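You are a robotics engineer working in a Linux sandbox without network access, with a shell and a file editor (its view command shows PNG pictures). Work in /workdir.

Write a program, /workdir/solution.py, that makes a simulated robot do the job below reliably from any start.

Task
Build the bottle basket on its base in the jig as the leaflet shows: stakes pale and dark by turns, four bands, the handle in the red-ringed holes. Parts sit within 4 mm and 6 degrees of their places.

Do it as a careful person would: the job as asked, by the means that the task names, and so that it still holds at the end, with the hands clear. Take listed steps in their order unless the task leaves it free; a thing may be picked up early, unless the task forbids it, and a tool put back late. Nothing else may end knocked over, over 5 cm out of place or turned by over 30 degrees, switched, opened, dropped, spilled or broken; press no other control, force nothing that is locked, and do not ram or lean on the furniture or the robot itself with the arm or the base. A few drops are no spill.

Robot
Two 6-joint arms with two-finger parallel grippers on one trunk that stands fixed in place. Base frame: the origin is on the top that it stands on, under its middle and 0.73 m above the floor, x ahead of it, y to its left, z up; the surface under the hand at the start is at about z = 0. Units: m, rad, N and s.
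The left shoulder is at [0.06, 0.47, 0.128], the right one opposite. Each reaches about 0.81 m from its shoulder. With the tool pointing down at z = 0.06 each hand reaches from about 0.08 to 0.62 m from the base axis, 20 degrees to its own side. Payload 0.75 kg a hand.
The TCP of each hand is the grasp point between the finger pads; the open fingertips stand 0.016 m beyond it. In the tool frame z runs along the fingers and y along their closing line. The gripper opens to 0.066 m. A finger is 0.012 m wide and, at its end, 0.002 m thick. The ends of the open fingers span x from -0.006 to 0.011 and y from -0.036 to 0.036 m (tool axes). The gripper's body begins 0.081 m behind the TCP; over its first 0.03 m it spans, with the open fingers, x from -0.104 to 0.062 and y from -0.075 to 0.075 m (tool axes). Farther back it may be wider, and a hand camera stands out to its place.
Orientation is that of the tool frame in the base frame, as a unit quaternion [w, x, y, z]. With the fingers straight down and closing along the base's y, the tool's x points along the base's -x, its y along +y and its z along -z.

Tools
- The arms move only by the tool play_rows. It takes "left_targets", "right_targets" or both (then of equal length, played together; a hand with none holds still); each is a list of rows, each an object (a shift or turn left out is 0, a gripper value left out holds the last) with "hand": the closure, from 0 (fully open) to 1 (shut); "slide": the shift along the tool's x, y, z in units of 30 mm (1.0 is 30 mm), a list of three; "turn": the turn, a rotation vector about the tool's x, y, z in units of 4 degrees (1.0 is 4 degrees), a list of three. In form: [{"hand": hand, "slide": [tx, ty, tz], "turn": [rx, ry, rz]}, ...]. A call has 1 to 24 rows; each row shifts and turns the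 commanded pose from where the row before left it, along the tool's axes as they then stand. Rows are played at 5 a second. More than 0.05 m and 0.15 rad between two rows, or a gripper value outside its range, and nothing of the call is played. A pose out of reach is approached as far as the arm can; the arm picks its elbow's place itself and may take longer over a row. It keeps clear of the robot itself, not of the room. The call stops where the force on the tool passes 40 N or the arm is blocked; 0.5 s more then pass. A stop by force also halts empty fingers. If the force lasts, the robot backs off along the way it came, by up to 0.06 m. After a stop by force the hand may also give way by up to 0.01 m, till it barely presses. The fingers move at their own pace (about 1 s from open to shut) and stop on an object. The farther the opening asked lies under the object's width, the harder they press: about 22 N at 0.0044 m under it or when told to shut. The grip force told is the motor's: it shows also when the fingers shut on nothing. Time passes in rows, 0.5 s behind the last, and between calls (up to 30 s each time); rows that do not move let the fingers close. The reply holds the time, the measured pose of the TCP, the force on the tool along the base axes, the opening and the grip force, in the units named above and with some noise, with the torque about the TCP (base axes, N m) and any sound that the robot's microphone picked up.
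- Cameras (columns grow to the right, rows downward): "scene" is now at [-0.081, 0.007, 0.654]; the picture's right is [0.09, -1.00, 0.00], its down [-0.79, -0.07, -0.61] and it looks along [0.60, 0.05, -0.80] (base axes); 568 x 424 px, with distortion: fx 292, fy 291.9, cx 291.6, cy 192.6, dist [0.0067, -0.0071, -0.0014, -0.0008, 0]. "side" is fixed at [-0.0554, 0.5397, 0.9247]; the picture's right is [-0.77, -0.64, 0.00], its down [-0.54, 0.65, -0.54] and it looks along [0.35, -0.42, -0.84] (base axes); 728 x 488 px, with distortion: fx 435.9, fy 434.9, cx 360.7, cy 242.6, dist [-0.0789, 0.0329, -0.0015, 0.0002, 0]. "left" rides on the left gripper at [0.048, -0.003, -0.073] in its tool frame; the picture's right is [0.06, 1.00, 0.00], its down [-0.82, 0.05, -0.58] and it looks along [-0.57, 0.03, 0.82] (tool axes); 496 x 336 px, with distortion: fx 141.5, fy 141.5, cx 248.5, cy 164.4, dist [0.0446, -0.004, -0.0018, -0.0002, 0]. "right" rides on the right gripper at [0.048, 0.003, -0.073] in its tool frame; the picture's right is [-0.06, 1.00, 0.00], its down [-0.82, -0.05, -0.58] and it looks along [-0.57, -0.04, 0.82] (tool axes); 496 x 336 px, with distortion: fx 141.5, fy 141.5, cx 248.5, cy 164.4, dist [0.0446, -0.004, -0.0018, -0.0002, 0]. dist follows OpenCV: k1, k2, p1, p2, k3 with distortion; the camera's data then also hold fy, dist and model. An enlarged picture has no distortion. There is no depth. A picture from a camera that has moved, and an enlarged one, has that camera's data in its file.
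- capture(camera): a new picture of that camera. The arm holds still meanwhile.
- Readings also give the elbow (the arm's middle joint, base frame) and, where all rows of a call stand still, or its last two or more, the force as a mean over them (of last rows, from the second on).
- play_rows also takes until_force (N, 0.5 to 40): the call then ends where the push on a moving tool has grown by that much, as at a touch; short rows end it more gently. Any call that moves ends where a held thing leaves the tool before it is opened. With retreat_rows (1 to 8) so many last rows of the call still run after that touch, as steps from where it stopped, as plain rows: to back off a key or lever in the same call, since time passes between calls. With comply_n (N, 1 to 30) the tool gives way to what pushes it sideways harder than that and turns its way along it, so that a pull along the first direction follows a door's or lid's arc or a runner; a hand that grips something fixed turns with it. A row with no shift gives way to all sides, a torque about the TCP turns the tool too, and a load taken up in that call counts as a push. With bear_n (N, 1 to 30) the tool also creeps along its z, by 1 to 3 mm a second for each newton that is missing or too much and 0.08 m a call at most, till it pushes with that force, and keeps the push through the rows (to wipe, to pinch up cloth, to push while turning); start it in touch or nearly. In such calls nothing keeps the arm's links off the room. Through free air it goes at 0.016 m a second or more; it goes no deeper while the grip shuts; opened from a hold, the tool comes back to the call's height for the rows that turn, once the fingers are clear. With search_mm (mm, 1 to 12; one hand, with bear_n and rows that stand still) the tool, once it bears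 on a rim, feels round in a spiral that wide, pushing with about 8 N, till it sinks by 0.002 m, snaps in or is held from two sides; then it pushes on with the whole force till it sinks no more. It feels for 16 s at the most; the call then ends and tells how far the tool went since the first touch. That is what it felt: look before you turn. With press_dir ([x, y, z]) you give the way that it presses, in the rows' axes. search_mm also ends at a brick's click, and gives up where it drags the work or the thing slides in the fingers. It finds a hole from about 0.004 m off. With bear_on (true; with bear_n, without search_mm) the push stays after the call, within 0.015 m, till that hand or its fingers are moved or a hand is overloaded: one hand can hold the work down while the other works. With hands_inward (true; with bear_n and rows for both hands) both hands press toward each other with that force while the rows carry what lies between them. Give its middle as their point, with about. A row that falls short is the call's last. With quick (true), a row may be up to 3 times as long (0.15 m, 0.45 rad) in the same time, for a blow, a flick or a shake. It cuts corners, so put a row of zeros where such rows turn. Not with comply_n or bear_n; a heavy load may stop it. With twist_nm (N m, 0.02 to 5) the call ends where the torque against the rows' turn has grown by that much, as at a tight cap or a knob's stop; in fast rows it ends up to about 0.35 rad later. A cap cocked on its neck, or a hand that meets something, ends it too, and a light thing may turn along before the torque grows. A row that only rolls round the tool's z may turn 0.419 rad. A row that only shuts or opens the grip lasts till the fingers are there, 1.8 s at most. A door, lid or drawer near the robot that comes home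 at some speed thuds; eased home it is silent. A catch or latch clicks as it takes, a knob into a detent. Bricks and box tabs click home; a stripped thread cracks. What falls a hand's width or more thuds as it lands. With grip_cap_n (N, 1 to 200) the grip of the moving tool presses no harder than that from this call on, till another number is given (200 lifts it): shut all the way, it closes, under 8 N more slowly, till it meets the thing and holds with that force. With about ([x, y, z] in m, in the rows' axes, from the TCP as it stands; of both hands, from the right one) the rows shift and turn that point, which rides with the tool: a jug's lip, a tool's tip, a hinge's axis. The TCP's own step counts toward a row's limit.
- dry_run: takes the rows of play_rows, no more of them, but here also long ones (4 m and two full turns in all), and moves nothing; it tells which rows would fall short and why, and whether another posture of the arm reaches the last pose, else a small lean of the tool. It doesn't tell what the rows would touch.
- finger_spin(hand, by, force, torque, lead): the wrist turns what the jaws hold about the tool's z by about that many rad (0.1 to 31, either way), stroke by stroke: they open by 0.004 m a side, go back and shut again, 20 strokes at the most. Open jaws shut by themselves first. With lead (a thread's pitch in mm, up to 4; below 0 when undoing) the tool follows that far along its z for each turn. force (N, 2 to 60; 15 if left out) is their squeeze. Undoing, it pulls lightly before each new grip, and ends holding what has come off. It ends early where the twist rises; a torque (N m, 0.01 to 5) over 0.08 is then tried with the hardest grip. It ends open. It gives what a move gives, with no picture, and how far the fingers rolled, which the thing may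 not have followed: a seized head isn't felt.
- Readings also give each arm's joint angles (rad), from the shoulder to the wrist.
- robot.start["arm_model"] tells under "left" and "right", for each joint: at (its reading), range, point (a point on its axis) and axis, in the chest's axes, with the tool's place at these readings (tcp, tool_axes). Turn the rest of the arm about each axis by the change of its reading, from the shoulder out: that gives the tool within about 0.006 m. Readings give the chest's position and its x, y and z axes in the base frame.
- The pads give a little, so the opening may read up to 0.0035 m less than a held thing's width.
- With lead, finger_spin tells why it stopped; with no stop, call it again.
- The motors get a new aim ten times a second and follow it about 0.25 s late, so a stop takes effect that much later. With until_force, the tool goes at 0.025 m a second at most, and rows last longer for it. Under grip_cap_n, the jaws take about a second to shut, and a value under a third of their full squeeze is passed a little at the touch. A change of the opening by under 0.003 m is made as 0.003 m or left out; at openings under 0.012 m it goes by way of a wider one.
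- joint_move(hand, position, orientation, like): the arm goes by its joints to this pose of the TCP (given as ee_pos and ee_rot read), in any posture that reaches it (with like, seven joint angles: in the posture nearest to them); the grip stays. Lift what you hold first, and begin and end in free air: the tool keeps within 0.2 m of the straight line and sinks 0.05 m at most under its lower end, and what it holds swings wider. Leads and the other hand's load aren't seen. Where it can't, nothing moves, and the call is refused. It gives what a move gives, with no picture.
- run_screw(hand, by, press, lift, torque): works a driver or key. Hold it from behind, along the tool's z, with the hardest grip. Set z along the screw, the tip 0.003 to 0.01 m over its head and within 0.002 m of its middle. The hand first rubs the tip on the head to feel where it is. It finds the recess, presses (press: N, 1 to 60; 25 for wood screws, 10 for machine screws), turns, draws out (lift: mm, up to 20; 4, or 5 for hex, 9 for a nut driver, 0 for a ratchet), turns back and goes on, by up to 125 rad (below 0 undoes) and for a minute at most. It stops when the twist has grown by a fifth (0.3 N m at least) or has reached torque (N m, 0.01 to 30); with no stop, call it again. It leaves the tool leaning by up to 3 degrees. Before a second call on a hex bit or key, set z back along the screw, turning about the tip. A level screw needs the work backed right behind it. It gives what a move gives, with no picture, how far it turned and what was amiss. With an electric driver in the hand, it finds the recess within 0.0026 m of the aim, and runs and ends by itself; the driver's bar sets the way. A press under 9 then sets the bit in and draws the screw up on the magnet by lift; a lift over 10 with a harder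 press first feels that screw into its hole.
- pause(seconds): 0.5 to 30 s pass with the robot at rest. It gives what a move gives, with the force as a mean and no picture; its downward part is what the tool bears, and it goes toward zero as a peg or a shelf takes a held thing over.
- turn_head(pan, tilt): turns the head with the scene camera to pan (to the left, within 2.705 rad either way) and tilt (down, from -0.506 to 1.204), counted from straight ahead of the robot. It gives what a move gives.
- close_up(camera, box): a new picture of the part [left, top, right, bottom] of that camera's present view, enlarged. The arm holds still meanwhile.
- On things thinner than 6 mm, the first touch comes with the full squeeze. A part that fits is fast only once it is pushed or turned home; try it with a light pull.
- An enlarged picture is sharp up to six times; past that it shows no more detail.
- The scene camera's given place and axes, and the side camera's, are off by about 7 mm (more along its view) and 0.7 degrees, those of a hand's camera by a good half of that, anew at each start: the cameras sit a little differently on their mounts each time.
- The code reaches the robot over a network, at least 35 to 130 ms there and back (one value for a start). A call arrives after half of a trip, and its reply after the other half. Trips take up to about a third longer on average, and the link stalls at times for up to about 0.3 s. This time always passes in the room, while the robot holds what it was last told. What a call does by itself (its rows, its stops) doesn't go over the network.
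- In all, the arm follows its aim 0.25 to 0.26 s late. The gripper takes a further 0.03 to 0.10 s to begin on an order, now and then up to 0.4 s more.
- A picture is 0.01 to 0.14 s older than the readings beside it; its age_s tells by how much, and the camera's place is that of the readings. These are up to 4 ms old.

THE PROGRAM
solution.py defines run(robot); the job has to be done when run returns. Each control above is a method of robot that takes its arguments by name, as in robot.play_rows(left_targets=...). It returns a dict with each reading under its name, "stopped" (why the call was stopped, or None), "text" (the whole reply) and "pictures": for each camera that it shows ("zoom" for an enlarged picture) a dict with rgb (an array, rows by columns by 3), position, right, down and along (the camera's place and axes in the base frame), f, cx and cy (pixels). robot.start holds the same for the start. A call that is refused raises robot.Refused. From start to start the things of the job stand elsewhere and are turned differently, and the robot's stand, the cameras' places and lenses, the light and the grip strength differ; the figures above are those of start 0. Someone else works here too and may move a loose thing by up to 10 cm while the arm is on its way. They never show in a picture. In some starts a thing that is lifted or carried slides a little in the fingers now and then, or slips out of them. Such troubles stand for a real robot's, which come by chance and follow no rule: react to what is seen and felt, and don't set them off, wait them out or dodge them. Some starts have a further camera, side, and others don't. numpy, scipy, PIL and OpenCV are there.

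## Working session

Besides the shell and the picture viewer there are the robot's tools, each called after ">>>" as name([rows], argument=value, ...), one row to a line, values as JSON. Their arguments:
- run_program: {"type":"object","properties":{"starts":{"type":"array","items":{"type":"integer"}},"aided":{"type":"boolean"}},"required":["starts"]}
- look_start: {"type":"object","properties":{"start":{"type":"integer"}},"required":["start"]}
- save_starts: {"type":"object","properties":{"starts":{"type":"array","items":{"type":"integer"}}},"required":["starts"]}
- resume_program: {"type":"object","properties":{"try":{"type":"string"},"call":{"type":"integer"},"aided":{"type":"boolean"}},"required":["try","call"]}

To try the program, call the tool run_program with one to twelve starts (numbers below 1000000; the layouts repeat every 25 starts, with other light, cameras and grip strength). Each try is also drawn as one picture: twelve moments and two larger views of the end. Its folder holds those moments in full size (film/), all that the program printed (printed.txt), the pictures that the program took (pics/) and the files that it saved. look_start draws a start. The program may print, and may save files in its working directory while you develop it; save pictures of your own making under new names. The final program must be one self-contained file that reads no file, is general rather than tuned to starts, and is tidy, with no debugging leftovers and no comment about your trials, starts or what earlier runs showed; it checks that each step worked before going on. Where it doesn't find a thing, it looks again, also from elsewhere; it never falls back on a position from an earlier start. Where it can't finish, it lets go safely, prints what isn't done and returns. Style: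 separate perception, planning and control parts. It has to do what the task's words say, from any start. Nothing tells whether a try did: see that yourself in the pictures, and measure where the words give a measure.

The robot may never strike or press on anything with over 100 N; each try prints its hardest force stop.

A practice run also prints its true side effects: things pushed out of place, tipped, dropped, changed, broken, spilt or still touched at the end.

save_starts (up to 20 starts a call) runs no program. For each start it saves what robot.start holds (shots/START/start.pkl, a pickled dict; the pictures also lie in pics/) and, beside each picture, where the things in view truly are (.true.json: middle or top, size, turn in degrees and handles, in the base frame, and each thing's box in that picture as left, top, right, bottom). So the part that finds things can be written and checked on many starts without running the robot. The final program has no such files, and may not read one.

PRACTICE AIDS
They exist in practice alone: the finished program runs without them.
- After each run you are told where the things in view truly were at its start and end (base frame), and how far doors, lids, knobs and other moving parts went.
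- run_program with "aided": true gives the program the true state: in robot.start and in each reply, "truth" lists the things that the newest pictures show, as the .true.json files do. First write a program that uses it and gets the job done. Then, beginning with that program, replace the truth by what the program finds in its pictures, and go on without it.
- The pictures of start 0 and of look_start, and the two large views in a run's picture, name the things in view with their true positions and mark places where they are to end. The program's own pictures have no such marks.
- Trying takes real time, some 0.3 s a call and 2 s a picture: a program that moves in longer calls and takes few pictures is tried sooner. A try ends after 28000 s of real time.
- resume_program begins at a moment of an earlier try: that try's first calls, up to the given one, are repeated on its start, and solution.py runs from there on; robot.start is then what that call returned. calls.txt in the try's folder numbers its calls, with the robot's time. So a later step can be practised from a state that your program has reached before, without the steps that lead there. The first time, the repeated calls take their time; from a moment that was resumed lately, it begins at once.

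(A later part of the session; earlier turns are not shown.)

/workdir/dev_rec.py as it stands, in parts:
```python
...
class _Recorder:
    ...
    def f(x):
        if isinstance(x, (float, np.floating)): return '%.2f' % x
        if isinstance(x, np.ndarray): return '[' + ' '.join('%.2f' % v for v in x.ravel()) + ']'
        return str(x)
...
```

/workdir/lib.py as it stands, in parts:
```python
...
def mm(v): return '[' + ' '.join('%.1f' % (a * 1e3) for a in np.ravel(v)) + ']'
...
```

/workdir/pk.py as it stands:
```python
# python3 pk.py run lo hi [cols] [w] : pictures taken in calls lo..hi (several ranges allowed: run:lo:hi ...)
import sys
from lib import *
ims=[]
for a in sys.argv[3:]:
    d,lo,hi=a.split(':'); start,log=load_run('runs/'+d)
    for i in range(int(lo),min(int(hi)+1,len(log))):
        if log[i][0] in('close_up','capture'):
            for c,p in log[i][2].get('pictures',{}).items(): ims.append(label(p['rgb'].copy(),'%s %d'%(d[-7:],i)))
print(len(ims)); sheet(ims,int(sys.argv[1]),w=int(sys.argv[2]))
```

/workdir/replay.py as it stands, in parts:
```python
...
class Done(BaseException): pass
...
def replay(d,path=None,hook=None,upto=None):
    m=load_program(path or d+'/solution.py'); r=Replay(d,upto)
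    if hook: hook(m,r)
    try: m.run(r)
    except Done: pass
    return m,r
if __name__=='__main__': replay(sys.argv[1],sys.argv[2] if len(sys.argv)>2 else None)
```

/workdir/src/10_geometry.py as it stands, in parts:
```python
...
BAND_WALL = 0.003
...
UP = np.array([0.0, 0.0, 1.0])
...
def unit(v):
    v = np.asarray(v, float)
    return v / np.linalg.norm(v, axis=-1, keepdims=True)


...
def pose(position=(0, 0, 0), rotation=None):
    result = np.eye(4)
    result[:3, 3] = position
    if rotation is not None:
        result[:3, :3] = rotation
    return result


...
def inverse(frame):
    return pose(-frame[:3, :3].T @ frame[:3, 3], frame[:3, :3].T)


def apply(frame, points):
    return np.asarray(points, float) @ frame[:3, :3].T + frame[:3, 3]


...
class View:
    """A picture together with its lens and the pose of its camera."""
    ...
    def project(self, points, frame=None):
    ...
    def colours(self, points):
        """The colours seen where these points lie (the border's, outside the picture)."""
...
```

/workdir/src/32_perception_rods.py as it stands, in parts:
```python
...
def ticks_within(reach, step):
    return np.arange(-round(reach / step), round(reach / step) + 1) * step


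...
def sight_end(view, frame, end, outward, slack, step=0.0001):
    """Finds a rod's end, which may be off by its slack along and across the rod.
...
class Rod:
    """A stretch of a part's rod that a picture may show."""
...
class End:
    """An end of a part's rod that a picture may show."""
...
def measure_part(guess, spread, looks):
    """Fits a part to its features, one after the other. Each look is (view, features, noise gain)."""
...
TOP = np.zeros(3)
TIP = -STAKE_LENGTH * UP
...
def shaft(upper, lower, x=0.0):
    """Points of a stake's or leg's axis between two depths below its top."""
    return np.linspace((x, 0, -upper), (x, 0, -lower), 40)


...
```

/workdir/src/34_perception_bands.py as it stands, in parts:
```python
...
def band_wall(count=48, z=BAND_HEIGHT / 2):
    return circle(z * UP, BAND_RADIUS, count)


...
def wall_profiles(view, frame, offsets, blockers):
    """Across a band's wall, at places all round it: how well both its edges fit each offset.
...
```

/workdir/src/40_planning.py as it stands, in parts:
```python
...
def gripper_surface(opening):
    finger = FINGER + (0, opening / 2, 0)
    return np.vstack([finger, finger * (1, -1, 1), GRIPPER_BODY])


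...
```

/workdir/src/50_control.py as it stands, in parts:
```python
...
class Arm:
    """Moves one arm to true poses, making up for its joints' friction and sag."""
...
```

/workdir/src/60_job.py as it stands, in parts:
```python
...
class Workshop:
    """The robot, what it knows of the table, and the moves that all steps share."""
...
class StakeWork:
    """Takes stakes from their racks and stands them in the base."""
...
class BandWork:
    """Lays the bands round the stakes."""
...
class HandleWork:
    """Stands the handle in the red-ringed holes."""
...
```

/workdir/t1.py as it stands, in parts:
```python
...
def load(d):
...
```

View /workdir/v/a.png

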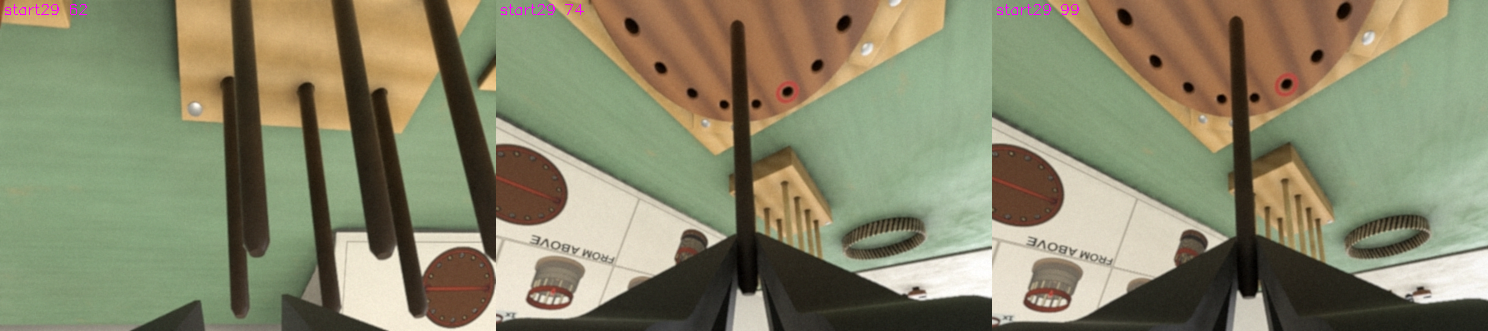

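```bash
cd /workdir && grep -n -B1 -A1 "could not be gripped" runs/031_start28/notes.txt runs/031_start30/notes.txt | cut -c1-420; grep -n -B1 "not seen clearly" runs/031_start3[678]/notes.txt | cut -c1-700; cat src/34_perception_bands.py
```

```text
runs/031_start28/notes.txt-28-    (4 0.3) held [-0.3 0.0 1.2 -6.0 0.5 1.3] [0.55 0.44 0.44] 1.45 lu 463 [-0.0 -1.0 4.7] [1.1 -0.9 -9.9] slid [-0.7] [0.56] 
runs/031_start28/notes.txt:29:469 pale 13 racked [-7.1 -0.4 -0.3] [0.25 0.57] 1.80 racked [-7.2 -0.2 -0.3] [0.29 0.35] 1.84 racked [-6.9 -0.6 -0.3] [0.28 0.46] 1.78 TROUBLE 476 a pale stake could not be gripped
runs/031_start28/notes.txt-30-
--
runs/031_start28/notes.txt-42-    (1 0.1) held [-0.5 0.2 0.8 -6.0 -0.2 0.9] [0.65 0.45 0.47] 1.89 lu 684 [0.3 -0.9 5.4] [-0.1 -0.9 -7.9] slid [-0.2] [0.46] 
runs/031_start28/notes.txt:43:689 pale 1 racked [-7.1 -0.2 -0.3] [0.23 0.57] 1.82 racked [-7.2 -0.3 -0.3] [0.27 0.51] 1.84 racked [0.0 0.0 0.0] [0.25 0.23] 0.00 TROUBLE 696 a pale stake could not be gripped
runs/031_start28/notes.txt-44-
--
runs/031_start30/notes.txt-31-433 pale 7 racked [-1.0 -2.8 -0.1] [0.38 0.70] 0.77 op 5.60 (4 0.2) held [0.1 0.3 -0.4 2.7 0.2 -0.4] [0.60 0.52 0.44] 0.60 lu 463 [0.3 0.9 4.2] [0.3 -0.1 -9.8] slid [-0.6] [0.51] 
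runs/031_start30/notes.txt:32:468 pale 13 racked [-0.0 0.3 0.0] [0.32 0.11] 0.79 racked [-0.3 -2.1 -0.0] [0.33 0.19] 0.95 racked [0.0 0.0 0.0] [0.27 0.08] 0.00 TROUBLE 475 a pale stake could not be gripped
runs/031_start30/notes.txt-33-
--
runs/031_start30/notes.txt-55-782 pale 3 racked [-1.0 2.4 -0.0] [0.51 0.65] 0.66 op 5.60 (1 0.2) held [-0.1 0.4 0.0 1.0 -0.1 0.0] [0.66 0.48 0.54] 0.63 lu 807 [0.2 0.5 4.6] [0.1 0.2 -9.1] slid [0.4] [0.56] 
runs/031_start30/notes.txt:56:812 pale 1 racked [0.0 -0.5 -0.0] [0.31 0.13] 0.63 racked [-0.3 -2.4 -0.0] [0.34 0.28] 0.70 racked [0.0 0.0 0.0] [0.26 0.13] 0.00 TROUBLE 819 a pale stake could not be gripped
runs/031_start30/notes.txt-57-
runs/031_start30/notes.txt:58:821 pale 1 racked [0.0 0.0 0.0] [0.29 0.04] 0.00 racked [-0.1 -1.4 -0.0] [0.33 0.11] 0.36 racked [0.0 0.0 0.0] [0.25 0.07] 0.00 TROUBLE 828 a pale stake could not be gripped
runs/031_start30/notes.txt-59-
runs/031_start36/notes.txt-57-tops 11[1.8 -0.9] 15[-3.9 0.3]
runs/031_start36/notes.txt:58:nudge left [-1.2 -0.0 -0.8] [('striped', '[187.5 -295.4]'), ('red', '[127.5 170.4]'), ('black', '[153.2 -85.2]'), ('striped', '[336.5 492.7]')] right lying [0.2 -1.9 1.0] 0.70 op 2.90 held [0.0 0.0 0.0] [0.00 -0.00 0.00] 0.00 AGAIN held [0.0 0.0 0.0] [-0.00 -0.00 -0.00] 0.00 AGAIN held [0.0 0.0 0.0] [0.00 -0.00 -0.00] 0.00 AGAIN held [1.1 1.2 -5.6] [-4.74 -3.27 -0.49] 0.61 AGAIN TROUBLE 920 the black band is not seen clearly in the fingers
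--
runs/031_start36/notes.txt-61-tops 15[-3.6 0.0]
runs/031_start36/notes.txt:62:[('striped', '[187.6 -295.5]'), ('red', '[127.5 170.5]'), ('black', '[156.8 -88.5]'), ('striped', '[338.5 494.9]')] right lying [0.0 -2.0 1.4] 0.71 op 2.50 held [0.0 0.0 0.0] [0.00 0.00 0.00] 0.00 AGAIN held [0.0 0.0 0.0] [0.00 -0.00 0.00] 0.00 AGAIN held [0.0 0.0 0.0] [-0.00 0.00 0.00] 0.00 AGAIN held [0.0 0.0 0.0] [0.00 -0.00 0.00] 0.00 AGAIN TROUBLE 952 the black band is not seen clearly in the fingers
--
runs/031_start37/notes.txt-51-tops 2[3.0 -3.6] 4[4.2 3.3] 3[4.8 0.9] 11[-3.6 3.9] 13[-3.6 -0.9]
runs/031_start37/notes.txt:52:[('red', '[125.9 206.8]'), ('striped', '[240.0 -279.5]'), ('striped', '[350.5 464.1]'), ('black', '[143.6 -50.4]')] right lying [0.0 -1.1 1.3] 0.66 op 2.90 held [0.9 0.7 -4.7] [-4.49 -7.17 1.19] 0.61 AGAIN held [-1.2 -4.0 -1.1] [-1.51 -0.55 2.92] 0.75 AGAIN held [0.2 -1.2 -4.2] [-4.04 -4.11 1.56] 0.68 AGAIN held [-1.3 -4.1 0.2] [-0.68 -0.74 2.97] 0.75 AGAIN TROUBLE 805 the black band is not seen clearly in the fingers
--
runs/031_start37/notes.txt-55-tops 2[3.0 -3.6] 4[4.2 3.3] 3[4.8 0.9] 11[-3.6 3.9] 13[-3.6 -0.9]
runs/031_start37/notes.txt:56:[('red', '[126.0 206.9]'), ('striped', '[240.0 -279.5]'), ('black', '[144.8 -52.9]'), ('striped', '[350.3 464.0]')] right lying [-0.0 -0.9 1.0] 0.67 op 1.50 held [0.4 -2.8 -3.7] [-3.75 -7.12 3.89] 0.70 AGAIN held [-0.2 -4.2 -2.9] [-2.94 -4.32 4.24] 0.73 AGAIN held [-1.6 -7.3 1.4] [0.29 0.26 4.98] 0.76 AGAIN held [-1.6 -6.7 0.9] [0.09 -0.86 4.99] 0.80 AGAIN TROUBLE 838 the black band is not seen clearly in the fingers
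--
runs/031_start38/notes.txt-41-tops 12[-4.5 5.1] 7[1.2 3.0] 11[-5.1 0.6] 13[-3.0 -0.9] 15[-4.5 -0.9]
runs/031_start38/notes.txt:42:[('red', '[183.0 186.2]'), ('striped', '[93.3 -264.7]'), ('striped', '[358.4 495.9]'), ('black', '[161.5 -25.9]')] right lying [0.0 -0.4 1.0] 0.71 op 1.40 held [-2.6 -4.1 0.6] [-0.11 0.12 3.23] 0.81 AGAIN held [-2.5 -4.0 0.7] [-0.19 -0.10 3.58] 0.80 held [-2.6 0.3 -3.7] [-2.84 -2.53 2.86] 0.64 AGAIN held [-2.4 -0.4 -2.9] [-2.75 -0.45 1.43] 0.55 AGAIN held [2.2 2.9 5.1] [3.07 -3.50 -1.23] 0.47 AGAIN held [0.7 1.4 5.2] [4.78 -6.35 1.04] 0.57 AGAIN TROUBLE 621 the black band is not seen clearly in the fingers


# ======================================================================================
# Perception: bands
# ======================================================================================
# A band's frame lies in the middle of its lower rim.

def band_wall(count=48, z=BAND_HEIGHT / 2):
    return circle(z * UP, BAND_RADIUS, count)


def band_candidates(view, centre, reach=0.7, step=0.003):
    """Places where a ring of a band's size stands out from the table within and around it."""
    grid = level_grid(at_height(centre, BAND_HEIGHT / 2), reach, step)
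    colours = np.log(view.colours(grid) + 20)
    image = np.dstack([0.5 * colours.mean(-1), 2 * (colours[..., 0] - colours[..., 1])])
    image = cv2.GaussianBlur(image, (0, 0), 0.7) * view.shows(grid)[..., None]

    def ring(radius):
        return np.array([np.roll(image, -np.round(offset[:2] / step).astype(int), axis=(0, 1))
                         for offset in circle((0, 0, 0), radius, 24)])

    wall, inside, outside = (ring(BAND_RADIUS + by) for by in (0, -0.022, 0.022))
    contrast = np.minimum(np.linalg.norm(wall - inside, axis=-1), np.linalg.norm(wall - outside, axis=-1))
    score = np.clip(contrast / 0.35, 0, 1).mean(0) - np.linalg.norm(inside - inside.mean(0), axis=-1).mean(0)
    return [(at_height(grid[p], 0.0), float(score[p])) for p in best_peaks(score, 8, int(0.06 / step))]


def band_colour(view, frame):
    """Tells black, striped and red bands apart, by their wall against the ground within."""
    wall = view.colours(apply(frame, band_wall(240))[None])[0]
    ground = np.median(view.colours(apply(frame, circle((0, 0, 0), 0.035))[None])[0], axis=0)
    if np.median(redness(wall)) > 0.42:
        return "red"
    return "striped" if np.percentile(wall[:, 0], 85) > 0.85 * ground[1] else "black"


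def wall_profiles(view, frame, offsets, blockers):
    """Across a band's wall, at places all round it: how well both its edges fit each offset.

    Returns those places in the band's frame, the directions of the offsets, and the scores.
    """
    places = band_wall()
    points = apply(frame, places)
    seen = view.shows(points, margin=6)
    if len(blockers):
        seen &= segment_distance(blockers, view.eye + 0.04 * unit(points - view.eye), points).min(0) > 0.006
    if not seen.any():
        return np.zeros((0, 3)), np.zeros((0, 3)), np.zeros((0, len(offsets)))
    places, points = places[seen], points[seen]
    outward, up = unit(level(places)) @ frame[:3, :3].T, frame[:3, 2]
    tangent = np.cross(up, outward)
    across = unit(np.cross(tangent, points - view.eye))
    half = np.abs(across @ up) * (BAND_HEIGHT - BAND_WALL) / 2 + BAND_WALL / 2
    along = np.linspace(-0.004, 0.004, 9)[:, None, None, None]
    middle = points[:, None] + offsets[:, None] * across[:, None] + along * tangent[:, None] \
        - along ** 2 / (2 * BAND_RADIUS) * outward[:, None]
    step = offsets[1] - offsets[0]
    one, other = (edge_score(slopes(view, middle + (side * half[:, None] * across)[:, None], 2, step).mean(0))
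                  for side in (-1, 1))
    return places, across, (one + other + np.minimum(one, other)) / 3


def fit_band(views, guess, pivot, spread, blockers=()):
    """The pose of a band near the guess, and how clearly its wall showed, from 0 to 1.

    The spread tells how far it may be shifted and turned about the pivot, in its own frame.
    """
    offsets, random = ticks_within(0.02, 0.0002), np.random.default_rng(0)
    frame, total, score, spread = guess, np.zeros(6), 0.0, np.asarray(spread)
    for reach, blurs in ((1.3, (0.002, 0.0015, 0.001, 0.0007, 0.0004)), (0.15, (0.0005, 0.0003, 0.0002))):
        found = [wall_profiles(view, frame, offsets, blockers) for view in views]
        places, across, profiles = (np.concatenate(part) for part in zip(*found))
        if len(places) < 10:
            return guess, 0.0
        across = across @ frame[:3, :3]
        effect = np.hstack([across, np.cross(places - pivot, across)])
        mean, covariance = np.zeros(6), np.diag((reach * spread) ** 2)
        for blur in blurs:
            tries = random.multivariate_normal(mean, covariance, 3000)
            columns = np.clip(np.round((tries @ effect.T - offsets[0]) / 0.0002), 0, len(offsets) - 1)
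            smooth = ndimage.gaussian_filter1d(profiles, blur / 0.0002, axis=1)
            scores = smooth[np.arange(len(places)), columns.astype(int)].mean(1)
            best = np.argsort(0.001 * (((total + tries) / spread) ** 2).sum(1) - scores)[:60]
            mean, covariance, score = tries[best].mean(0), 2 * np.cov(tries[best].T), scores[best].mean()
        total += mean
        frame = guess @ pose(pivot) @ small_pose(total) @ pose(-pivot)
    return frame, float(score)
```

```bash
cd /workdir && python3 pk.py 3 496 031_start28:469:476 031_start30:468:475 031_start30:812:819 && cp v/a.png v/b.png && python3 pk.py 4 400 031_start36:911:920 031_start37:796:805 031_start38:611:621
```

```text
9
13
```

View /workdir/v/b.png

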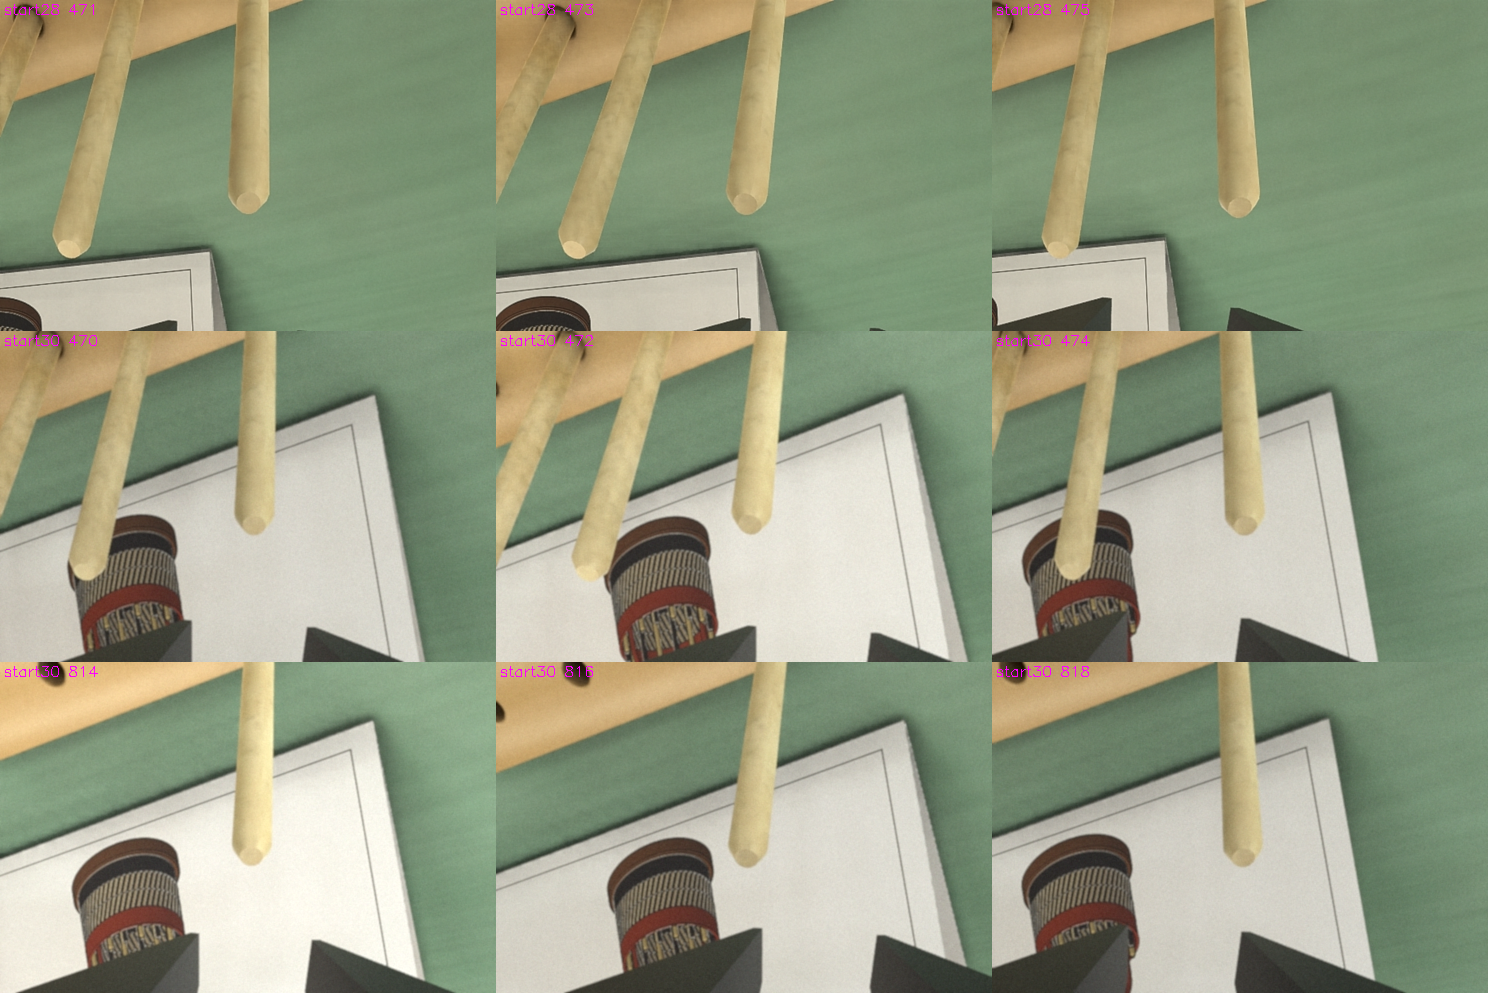

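View /workdir/v/a.png

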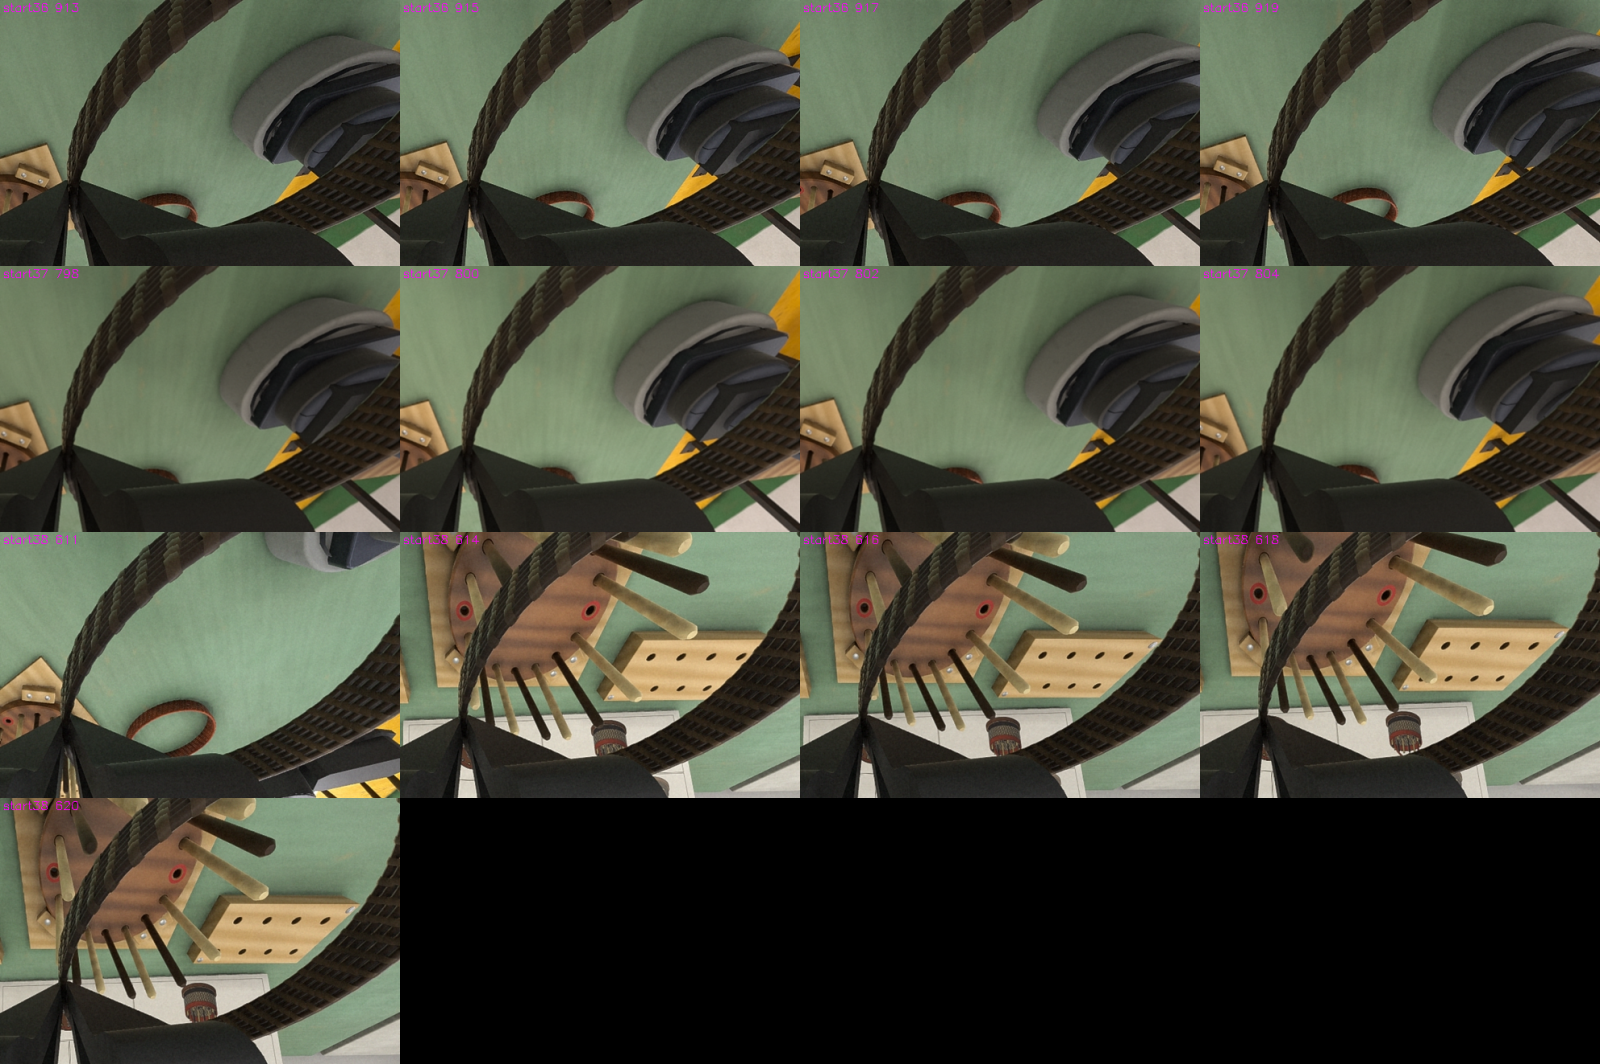

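```bash
cd /workdir && for s in 28 30 42; do grep "^rack" runs/031_start$s/notes.txt; grep -oE "^[0-9]+ (pale|dark) [0-9]+ racked \[[^]]*\] \[[^]]*\]" runs/031_start$s/notes.txt | tr '\n' ';'; echo; done; cat lib.py; cat > q25.py <<'E'
import sys,io,contextlib
from replay import *
def one(d):
    out=[]
    def hook(m,r):
        om=m.StakeWork.measure_racked; ol=m.Arm.look; ob=m.BandWork.measure_held; oh=m.StakeWork.measure_held; os_=m.Workshop.sight_holes
        def look(s,*a,**k): r.view=ol(s,*a,**k); return r.view
        def sh(s,*a,**k): r.view=os_(s,*a,**k); return r.view
        def mr(s,arm,frame):
            x=om(s,arm,frame); out.append(dict(kind='racked',call=len(r.log),side=arm.side,pic=r.view.picture,cam=r.view.frame,guess=frame,seen=x.frame,scores=x.scores)); return x
        def mh(s,arm):
            x=oh(s,arm); out.append(dict(kind='stake',call=len(r.log),side=arm.side,pic=r.view.picture,cam=r.view.frame,guess=arm.carried,seen=x,tool=arm.pose)); return x
        def mb(s,plan,arm):
            x=ob(s,plan,arm); out.append(dict(kind='band',call=len(r.log),side=arm.side,pic=r.view.picture,cam=r.view.frame,guess=arm.carried,seen=x,hold=plan.hold,pinch=plan.pinch,tool=arm.pose,name=arm.load.name,truth=arm.link.readings.get('truth'))); return x
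        def stop(s): raise Done()
        m.Arm.look=look; m.StakeWork.measure_racked=mr; m.BandWork.measure_held=mb; m.HandleWork.set=stop; m.StakeWork.measure_held=mh; m.Workshop.sight_holes=sh
    with contextlib.redirect_stdout(io.StringIO()): replay(d,hook=hook)
    pickle.dump(out,open('v/ms_%s.pkl'%d.split('/')[-1],'wb')); return len(out)
if __name__=='__main__':
    from multiprocessing import Pool
    print(Pool(2).map(one,sys.argv[1:],1))
E
time OMP_NUM_THREADS=1 OPENBLAS_NUM_THREADS=1 python3 q25.py runs/031_start*
```

```text
rack dark [4.0 -0.0 0.0] 0.88
rack pale [-0.0 -3.0 0.0] 0.63
60 dark 14 racked [-0.2 0.9 0.0] [0.68 0.61];91 dark 12 racked [0.2 1.9 0.0] [0.74 0.68];122 dark 2 racked [-0.1 1.7 -0.0] [0.71 0.65];162 dark 10 racked [-0.6 1.7 -0.0] [0.74 0.63];192 dark 4 racked [-0.6 1.8 -0.0] [0.70 0.52];218 dark 6 racked [-0.3 2.7 -0.0] [0.70 0.62];268 pale 9 racked [-5.0 -5.1 -0.3] [0.35 0.55];363 pale 11 racked [-2.6 -4.1 -0.2] [0.42 0.60];398 pale 7 racked [-2.0 -2.8 -0.1] [0.42 0.54];469 pale 13 racked [-7.1 -0.4 -0.3] [0.25 0.57];477 pale 13 racked [0.5 -4.0 0.0] [0.51 0.60];507 pale 5 racked [-4.6 1.0 -0.2] [0.41 0.66];562 pale 15 racked [-1.0 -0.4 -0.1] [0.53 0.63];602 pale 3 racked [-1.1 1.6 -0.1] [0.50 0.65];689 pale 1 racked [-7.1 -0.2 -0.3] [0.23 0.57];697 pale 1 racked [-7.2 -0.2 -0.3] [0.24 0.58];
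rack dark [-2.0 -2.0 0.0] 0.90
rack pale [0.0 -4.0 0.0] 0.58
60 dark 14 racked [4.2 0.3 0.5] [0.66 0.59];95 dark 12 racked [2.5 -1.3 0.2] [0.74 0.73];172 dark 2 racked [4.5 3.5 0.4] [0.66 0.65];210 dark 10 racked [2.4 0.5 0.2] [0.72 0.68];270 dark 4 racked [4.0 1.3 0.3] [0.68 0.71];295 dark 6 racked [3.7 2.0 0.2] [0.71 0.69];325 pale 9 racked [0.0 0.0 0.0] [0.28 0.13];406 pale 11 racked [-0.3 2.8 0.0] [0.38 0.21];433 pale 7 racked [-1.0 -2.8 -0.1] [0.38 0.70];468 pale 13 racked [-0.0 0.3 0.0] [0.32 0.11];476 pale 13 racked [1.8 -3.5 0.1] [0.49 0.62];567 pale 5 racked [-6.7 1.4 -0.4] [0.35 0.55];687 pale 15 racked [-1.3 0.3 -0.1] [0.52 0.69];782 pale 3 racked [-1.0 2.4 -0.0] [0.51 0.65];812 pale 1 racked [0.0 -0.5 -0.0] [0.31 0.13];821 pale 1 racked [0.0 0.0 0.0] [0.29 0.04];830 pale 1 racked [0.0 0.0 0.0] [0.30 0.08];
rack dark [1.0 -4.0 0.0] 0.91
rack pale [-0.0 -3.0 0.0] 0.62
60 dark 14 racked [4.3 2.8 0.5] [0.67 0.68];98 dark 12 racked [3.8 -0.0 0.3] [0.74 0.70];129 dark 2 racked [2.5 4.3 0.2] [0.67 0.70];157 dark 10 racked [3.2 1.4 0.2] [0.73 0.66];183 dark 4 racked [4.3 2.0 0.3] [0.62 0.55];213 dark 6 racked [3.8 2.5 0.3] [0.65 0.69];242 pale 9 racked [-4.6 -5.1 -0.2] [0.38 0.55];319 pale 11 racked [-2.8 -4.4 -0.2] [0.38 0.57];369 pale 7 racked [-1.3 -2.8 -0.1] [0.44 0.62];409 pale 13 racked [-7.3 -0.5 -0.4] [0.26 0.59];486 pale 5 racked [0.3 -4.0 0.0] [0.53 0.61];642 pale 15 racked [-4.9 -0.5 -0.3] [0.43 0.63];744 pale 3 racked [-1.0 -0.9 -0.1] [0.54 0.70];839 pale 1 racked [-1.4 1.0 -0.1] [0.55 0.79];
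import glob,pickle,json,time,sys,types,cv2,numpy as np
_src=''.join(open(f).read() for f in sorted(glob.glob('/workdir/src/[1-5]*.py')))
exec(compile(_src,'src','exec'))
np.set_printoptions(precision=4,suppress=True,linewidth=160)
def mm(v): return '[' + ' '.join('%.1f' % (a * 1e3) for a in np.ravel(v)) + ']'
def shot(s): return pickle.load(open(f'/workdir/shots/{s}/start.pkl','rb'))
def sheet(ims,cols,out='/workdir/v/a.png',w=None):
    if w: ims=[cv2.resize(i,(w,int(i.shape[0]*w/i.shape[1])),interpolation=cv2.INTER_AREA) for i in ims]
    H=max(i.shape[0] for i in ims);W=max(i.shape[1] for i in ims); M=np.zeros((H*((len(ims)+cols-1)//cols),W*cols,3),np.uint8)
    for k,i in enumerate(ims): M[k//cols*H:k//cols*H+i.shape[0],k%cols*W:k%cols*W+i.shape[1]]=i
    cv2.imwrite(out,M[...,::-1])
def dots(im,view,pts,c,r=1):
    for u in view.project(pts).reshape(-1,2):
        if np.abs(u).max()<5000: cv2.circle(im,(int(u[0]*8+.5),int(u[1]*8+.5)),int(r*8),c,-1,cv2.LINE_AA,3)
    return im
def label(im,t): cv2.putText(im,t,(3,14),0,0.5,(255,0,255),1); return im
def load_run(d):
    """Returns the log, with pictures attached."""
    start,log=pickle.load(open(d+'/rec.pkl','rb'))
    files=sorted(glob.glob(d+'/pics/*.png'),key=lambda f:(int(f.split('/')[-1].split('_')[0]),f))
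    slots=[(i,c) for i,(n,a,r) in enumerate(log) for c in sorted(r.get('pictures',{}))]
    for (i,c),f in zip(slots,files[len(files)-len(slots):]): log[i][2]['pictures'][c]['rgb']=cv2.imread(f)[:,:,::-1].copy(); log[i][2]['pictures'][c]['file']=f
    return start,log
def arm_from(st,side):
    class L: readings=st['start']
    a=Arm(L,side); a.model.values,a.model.weight=st['arms'][side][:2]; return a
def hand_view(arm,log,i):
    j=i
    while 'left_ee_pos' not in log[j][2]: j-=1
    arm.link.readings=log[j][2]; arm.joints=arm.read_joints(); v=View(log[i][2]['pictures']['zoom'])
    arm.joints=arm.kinematics.solve(v.given@inverse(arm.model.camera_seat),arm.joints); return v.placed(arm.pose@arm.model.seat())
[61, 58, 69, 27, 71, 58, 62, 60, 60, 58, 43, 73]
real	5m12.860s
user	9m22.085s
sys	0m12.121s
```

```bash
cd /workdir && cat > q26.py <<'E'
from lib import *
M=[dict(m,run=f[-6:-4]) for f in sorted(glob.glob('v/ms_031*.pkl')) for m in pickle.load(open(f,'rb')) if m['kind']=='racked']
features = [Rod(shaft(0.006, 0.08), (0.006, 0.005)), End(TOP, UP, (0.006, 0.001))]
t=time.time(); S=[]
for m in M:
    v=View(m['pic'],m['cam']); fr=m['guess']
    tries=[measure_part(fr@pose((a,0,0)),(0.004, 0.004, 0.001, 0.015, 0.015, 0.001),[(v,features,1)]) for a in ticks_within(0.012,0.004)]
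    b=max(tries,key=lambda s:s.scores.min()); S.append(b.scores)
    d=(inverse(fr)@b.frame)[:3,3]; o=(inverse(fr)@m['seen'])[:3,3]
    if m['scores'].min()<0.36 or np.linalg.norm(d-o)>0.0012: print(m['run'],m['call'],m['side'],'old',mm(o),m['scores'].round(2),'new',mm(d),b.scores.round(2),'%.1f'%b.misfit)
print(len(M),(time.time()-t)/len(M),np.min(S,0))
E
python3 q26.py
```

```text
25 103 right old [3.5 2.5 0.3] [0.69 0.61] new [4.8 2.4 -0.3] [0.75 0.62] 1.1
25 368 left old [-2.4 1.4 -0.1] [0.35 0.57] new [-3.0 1.4 0.1] [0.38 0.58] 0.6
28 271 left old [-5.0 -5.1 -0.3] [0.35 0.55] new [-5.5 -5.5 0.1] [0.42 0.58] 1.6
28 472 left old [-7.1 -0.4 -0.3] [0.25 0.57] new [-7.6 -0.5 0.0] [0.53 0.62] 0.3
28 474 left old [-7.2 -0.2 -0.3] [0.29 0.35] new [-7.9 -0.7 0.0] [0.54 0.63] 0.3
28 476 left old [-6.9 -0.6 -0.3] [0.28 0.46] new [-7.5 -0.4 0.0] [0.51 0.58] 0.2
28 692 left old [-7.1 -0.2 -0.3] [0.23 0.57] new [-7.7 -0.5 0.0] [0.52 0.63] 0.1
28 694 left old [-7.2 -0.3 -0.3] [0.27 0.51] new [-7.8 -0.6 0.0] [0.55 0.6 ] 0.3
28 696 left old [0.0 0.0 0.0] [0.25 0.23] new [-7.7 -0.0 0.0] [0.51 0.55] 0.1
28 700 left old [-7.2 -0.2 -0.3] [0.24 0.58] new [-7.9 -0.3 0.0] [0.54 0.63] 0.3
28 702 left old [-7.0 -0.4 -0.3] [0.31 0.53] new [-7.5 -0.7 0.0] [0.56 0.59] 0.2
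29 321 right old [3.1 0.8 0.2] [0.67 0.66] new [4.5 0.6 -0.2] [0.76 0.69] 1.0
30 63 right old [4.2 0.3 0.5] [0.66 0.59] new [6.3 0.9 -0.2] [0.73 0.65] 0.5
30 98 right old [2.5 -1.3 0.2] [0.74 0.73] new [3.8 -1.3 -0.4] [0.78 0.75] 1.2
30 175 right old [4.5 3.5 0.4] [0.66 0.65] new [5.7 3.7 -0.2] [0.72 0.69] 1.2
30 328 left old [0.0 0.0 0.0] [0.28 0.13] new [-3.7 -6.0 -0.5] [0.31 0.33] 2.7
30 330 left old [-5.7 0.2 -0.3] [0.12 0.41] new [-12.0 -0.0 0.0] [0.3  0.26] 0.0
30 409 left old [-0.3 2.8 0.0] [0.38 0.21] new [3.7 -3.2 -0.7] [0.4  0.42] 2.5
30 436 left old [-1.0 -2.8 -0.1] [0.38 0.7 ] new [0.6 -2.5 -0.4] [0.39 0.52] 2.1
30 471 left old [-0.0 0.3 0.0] [0.32 0.11] new [-10.6 -0.7 0.1] [0.53 0.63] 0.4
30 473 left old [-0.3 -2.1 -0.0] [0.33 0.19] new [-10.4 -1.1 0.1] [0.56 0.62] 0.5
30 475 left old [0.0 0.0 0.0] [0.27 0.08] new [-10.5 -0.6 0.1] [0.49 0.6 ] 0.5
30 570 left old [-6.7 1.4 -0.4] [0.35 0.55] new [-7.4 1.3 0.0] [0.51 0.63] 0.7
30 815 left old [0.0 -0.5 -0.0] [0.31 0.13] new [-10.6 -1.3 0.1] [0.53 0.66] 0.6
30 817 left old [-0.3 -2.4 -0.0] [0.34 0.28] new [-10.8 -1.4 0.1] [0.55 0.63] 0.5
30 819 left old [0.0 0.0 0.0] [0.26 0.13] new [-10.5 -0.9 0.1] [0.51 0.58] 0.4
30 824 left old [0.0 0.0 0.0] [0.29 0.04] new [-11.3 -1.2 0.0] [0.52 0.64] 0.5
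30 826 left old [-0.1 -1.4 -0.0] [0.33 0.11] new [-10.8 -1.3 0.1] [0.54 0.64] 0.6
30 828 left old [0.0 0.0 0.0] [0.25 0.07] new [-10.9 -1.0 0.0] [0.51 0.61] 0.5
30 833 left old [0.0 0.0 0.0] [0.3  0.08] new [-10.9 -1.1 0.1] [0.53 0.62] 0.4
30 835 left old [-0.3 -2.3 -0.0] [0.33 0.12] new [-10.7 -1.3 0.1] [0.56 0.65] 0.6
30 837 left old [0.0 0.0 0.0] [0.26 0.14] new [-10.8 -0.9 0.1] [0.52 0.62] 0.5
31 63 right old [-1.1 0.9 -0.0] [0.69 0.62] new [2.3 1.3 -0.1] [0.73 0.64] 0.7
36 430 left old [-1.3 0.4 -0.1] [0.37 0.61] new [0.3 0.9 -0.5] [0.4  0.44] 2.2
38 88 right old [4.6 0.0 0.4] [0.67 0.61] new [6.2 -0.1 -0.5] [0.73 0.64] 1.6
41 266 right old [0.9 -0.6 0.1] [0.55 0.47] new [5.1 -0.7 -0.2] [0.66 0.52] 0.8
41 431 right old [4.7 -0.0 0.3] [0.56 0.54] new [5.9 0.2 0.1] [0.64 0.55] 1.2
42 216 right old [3.8 2.5 0.3] [0.65 0.69] new [5.1 2.7 -0.2] [0.74 0.73] 1.1
42 412 left old [-7.3 -0.5 -0.4] [0.26 0.59] new [-7.7 -0.5 0.0] [0.56 0.65] 0.1
42 414 left old [-6.3 -0.6 -0.3] [0.31 0.6 ] new [-7.5 -0.8 0.0] [0.54 0.66] 0.3
174 0.2729514631731757 [0.2953 0.2604]
```

```bash
cd /workdir && cat > q27.py <<'E'
from lib import *
M=[dict(m,run=f[-6:-4]) for f in sorted(glob.glob('v/ms_031*.pkl')) for m in pickle.load(open(f,'rb')) if m['kind']=='band']
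last=None
for m in M:
    v=View(m['pic'],m['cam']); lean=np.degrees(np.arccos(-m['hold'][2,2]))
    p,_,_=wall_profiles(v,m['guess'],ticks_within(0.02,0.0002),apply(m['tool'],gripper_surface(BAND_WALL)))
    key=(m['run'],m['name'],m['side'],round(lean),np.sign(m['pinch'][1]))
    if key!=last: print('\n',*key,end=': '); last=key
    print(len(p),'-' if m['seen'] is None else '%.1f'%(1e3*np.abs(apply(m['seen'],band_wall(24))-apply(m['guess'],band_wall(24))).max()),end=' | ')
E
python3 q27.py
```

```text
 25 black band right 18 -1.0: 20 2.2 | 20 3.0 | 21 0.5 | 21 0.5 | 
 25 striped band right 18 -1.0: 19 2.3 | 19 2.2 | 18 0.7 | 18 1.2 | 
 25 striped band left 6 1.0: 11 2.9 | 11 2.6 | 11 1.2 | 11 1.2 | 
 25 red band left 6 1.0: 11 4.5 | 11 4.5 | 13 2.0 | 13 1.2 | 13 1.1 | 
 26 black band right 6 -1.0: 18 7.7 | 18 7.7 | 19 1.3 | 19 0.7 | 
 26 striped band right 6 -1.0: 18 1.3 | 18 0.5 | 18 1.5 | 
 26 striped band left 12 1.0: 15 2.6 | 15 2.6 | 15 2.8 | 15 3.0 | 15 1.8 | 
 26 red band left 12 1.0: 15 2.1 | 15 1.8 | 16 1.1 | 16 0.2 | 
 28 black band right 18 -1.0: 19 4.5 | 19 4.4 | 21 1.8 | 21 1.9 | 20 0.8 | 
 28 striped band right 18 -1.0: 18 6.1 | 18 5.9 | 17 1.0 | 17 0.8 | 
 28 striped band left 6 1.0: 15 13.6 | 15 13.7 | 13 0.5 | 13 0.6 | 
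 28 red band left 6 1.0: 15 14.1 | 15 14.0 | 15 0.7 | 15 0.1 | 
 31 black band right 6 -1.0: 12 13.6 | 12 13.8 | 11 0.6 | 11 1.0 | 
 31 striped band right 6 -1.0: 12 6.4 | 12 6.4 | 11 0.7 | 12 0.9 | 
 31 striped band left 6 1.0: 22 13.0 | 22 12.7 | 15 0.6 | 15 0.8 | 
 31 red band left 6 1.0: 21 13.0 | 21 11.4 | 21 10.3 | 22 11.3 | 22 11.6 | 18 24.0 | 
 36 black band right 18 -1.0: 10 - | 10 - | 10 - | 10 12.1 | 8 - | 8 - | 8 - | 8 - | 8 - | 8 - | 8 - | 8 - | 
 37 black band right 18 -1.0: 11 14.4 | 11 7.4 | 11 10.8 | 11 7.6 | 11 12.9 | 11 9.7 | 11 12.8 | 11 12.5 | 11 10.8 | 11 1.7 | 11 6.9 | 11 4.9 | 
 38 black band right 18 -1.0: 14 7.7 | 14 8.0 | 13 8.0 | 13 6.0 | 13 10.3 | 13 14.0 | 14 7.6 | 14 7.8 | 13 1.0 | 13 0.5 | 
 38 striped band right 18 -1.0: 14 7.3 | 14 7.7 | 13 0.9 | 13 0.4 | 
 38 striped band left 6 1.0: 28 7.5 | 28 8.3 | 27 4.6 | 27 4.3 | 27 0.6 | 
 38 red band left 6 1.0: 28 4.4 | 28 4.4 | 26 0.5 | 26 0.7 | 
 40 black band right 18 -1.0: 14 1.6 | 14 1.1 | 14 0.9 | 
 40 striped band right 18 -1.0: 15 11.5 | 15 10.6 | 15 10.8 | 13 1.3 | 12 1.1 | 
 40 striped band left 6 1.0: 29 2.5 | 29 2.4 | 29 0.6 | 29 1.1 | 
 40 red band left 6 1.0: 29 15.9 | 29 16.1 | 22 1.8 | 22 1.8 | 22 24.1 | 
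```

```bash
cd /workdir && cat > q28.py <<'E'
from lib import *
M=[dict(m,run=f[-6:-4]) for f in sorted(glob.glob('v/ms_031*.pkl')) for m in pickle.load(open(f,'rb')) if m['kind']=='stake']
R=[]
for m in M:
    if m['seen'] is None: print('none',m['run'],m['call']); continue
    v=View(m['pic'],m['cam']); F=m['seen']; c=apply(F,TIP); axis=-F[:3,2]; ray=unit(c-v.eye); ac=unit(np.cross(axis,ray)); al=np.cross(ray,ac)
    def col(a,b): return np.log(v.colours(np.array([[c+x*al+y*ac for x in np.linspace(a,b,8) for y in(-.001,0,.001)]]))[0]+12).mean(0)
    d=np.linalg.norm(col(-0.004,-0.001)-col(0.003,0.005))
    _,s=sight_end(v,F,TIP,-UP,(0.001,0.0003))
    R.append((d,s,m['run'],m['call'],m['side'],v.project(c)[1],(apply(inverse(m['guess'])@F,TIP)-TIP)[0]*1e3))
R.sort()
for r in R[:44]: print('%.2f %.2f %s %d %s row %.0f dx %.1f'%r)
print(np.percentile([r[0] for r in R],[10,25,50]),np.percentile([r[1] for r in R],[5,10,25,50]))
E
python3 q28.py
```

```text
none 26 397
none 42 606
none 42 624
0.02 0.49 41 558 right row 17 dx 3.3
0.04 0.35 29 191 right row 36 dx 8.4
0.06 0.46 41 568 right row 11 dx -2.4
0.06 0.45 29 130 right row 18 dx -13.5
0.07 0.48 29 140 right row 22 dx 1.4
0.07 0.38 41 579 right row 39 dx 10.3
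0.08 0.29 42 608 left row 30 dx 3.2
0.09 0.42 29 165 right row 41 dx 7.3
0.10 0.29 42 954 left row 22 dx 4.7
0.10 0.34 42 819 left row 73 dx -0.1
0.11 0.29 42 809 left row 72 dx 7.5
0.11 0.41 42 586 left row 18 dx -0.2
0.11 0.32 42 964 left row 17 dx -1.6
0.12 0.49 29 120 right row 52 dx 17.2
0.15 0.38 29 176 right row 13 dx -10.6
0.15 0.35 42 596 left row 21 dx 0.8
0.19 0.30 42 626 left row 10 dx -7.5
0.22 0.45 28 679 left row 16 dx -6.0
0.23 0.47 37 372 left row 50 dx -3.6
0.25 0.48 36 492 left row 48 dx -2.9
0.25 0.44 38 346 left row 72 dx -0.2
0.26 0.41 37 362 left row 58 dx -3.0
0.27 0.45 28 664 left row 32 dx -7.2
0.27 0.52 28 378 left row 66 dx 1.4
0.29 0.37 42 799 left row 55 dx -6.7
0.29 0.47 37 657 left row 65 dx -6.5
0.29 0.39 31 595 left row 65 dx -4.6
0.30 0.41 42 789 left row 66 dx -5.4
0.30 0.46 40 431 left row 75 dx 1.1
0.30 0.44 28 649 left row 51 dx -5.1
0.30 0.43 38 386 left row 66 dx -3.2
0.31 0.44 28 453 left row 53 dx -6.0
0.31 0.51 42 359 left row 62 dx -6.9
0.32 0.43 40 616 left row 61 dx -7.0
0.34 0.39 28 627 left row 68 dx -5.6
0.34 0.38 28 438 left row 64 dx -7.1
0.34 0.51 26 399 left row 56 dx 0.3
0.35 0.40 25 350 left row 68 dx -0.1
0.36 0.39 38 511 left row 70 dx -1.2
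0.36 0.61 31 326 left row 77 dx -0.2
0.36 0.47 37 342 left row 65 dx 1.3
0.36 0.42 42 779 left row 63 dx -6.5
0.37 0.39 40 606 left row 62 dx -6.2
0.37 0.43 42 349 left row 68 dx -4.2
[0.3611 0.497  0.6303] [0.4067 0.4448 0.5267 0.5809]
```

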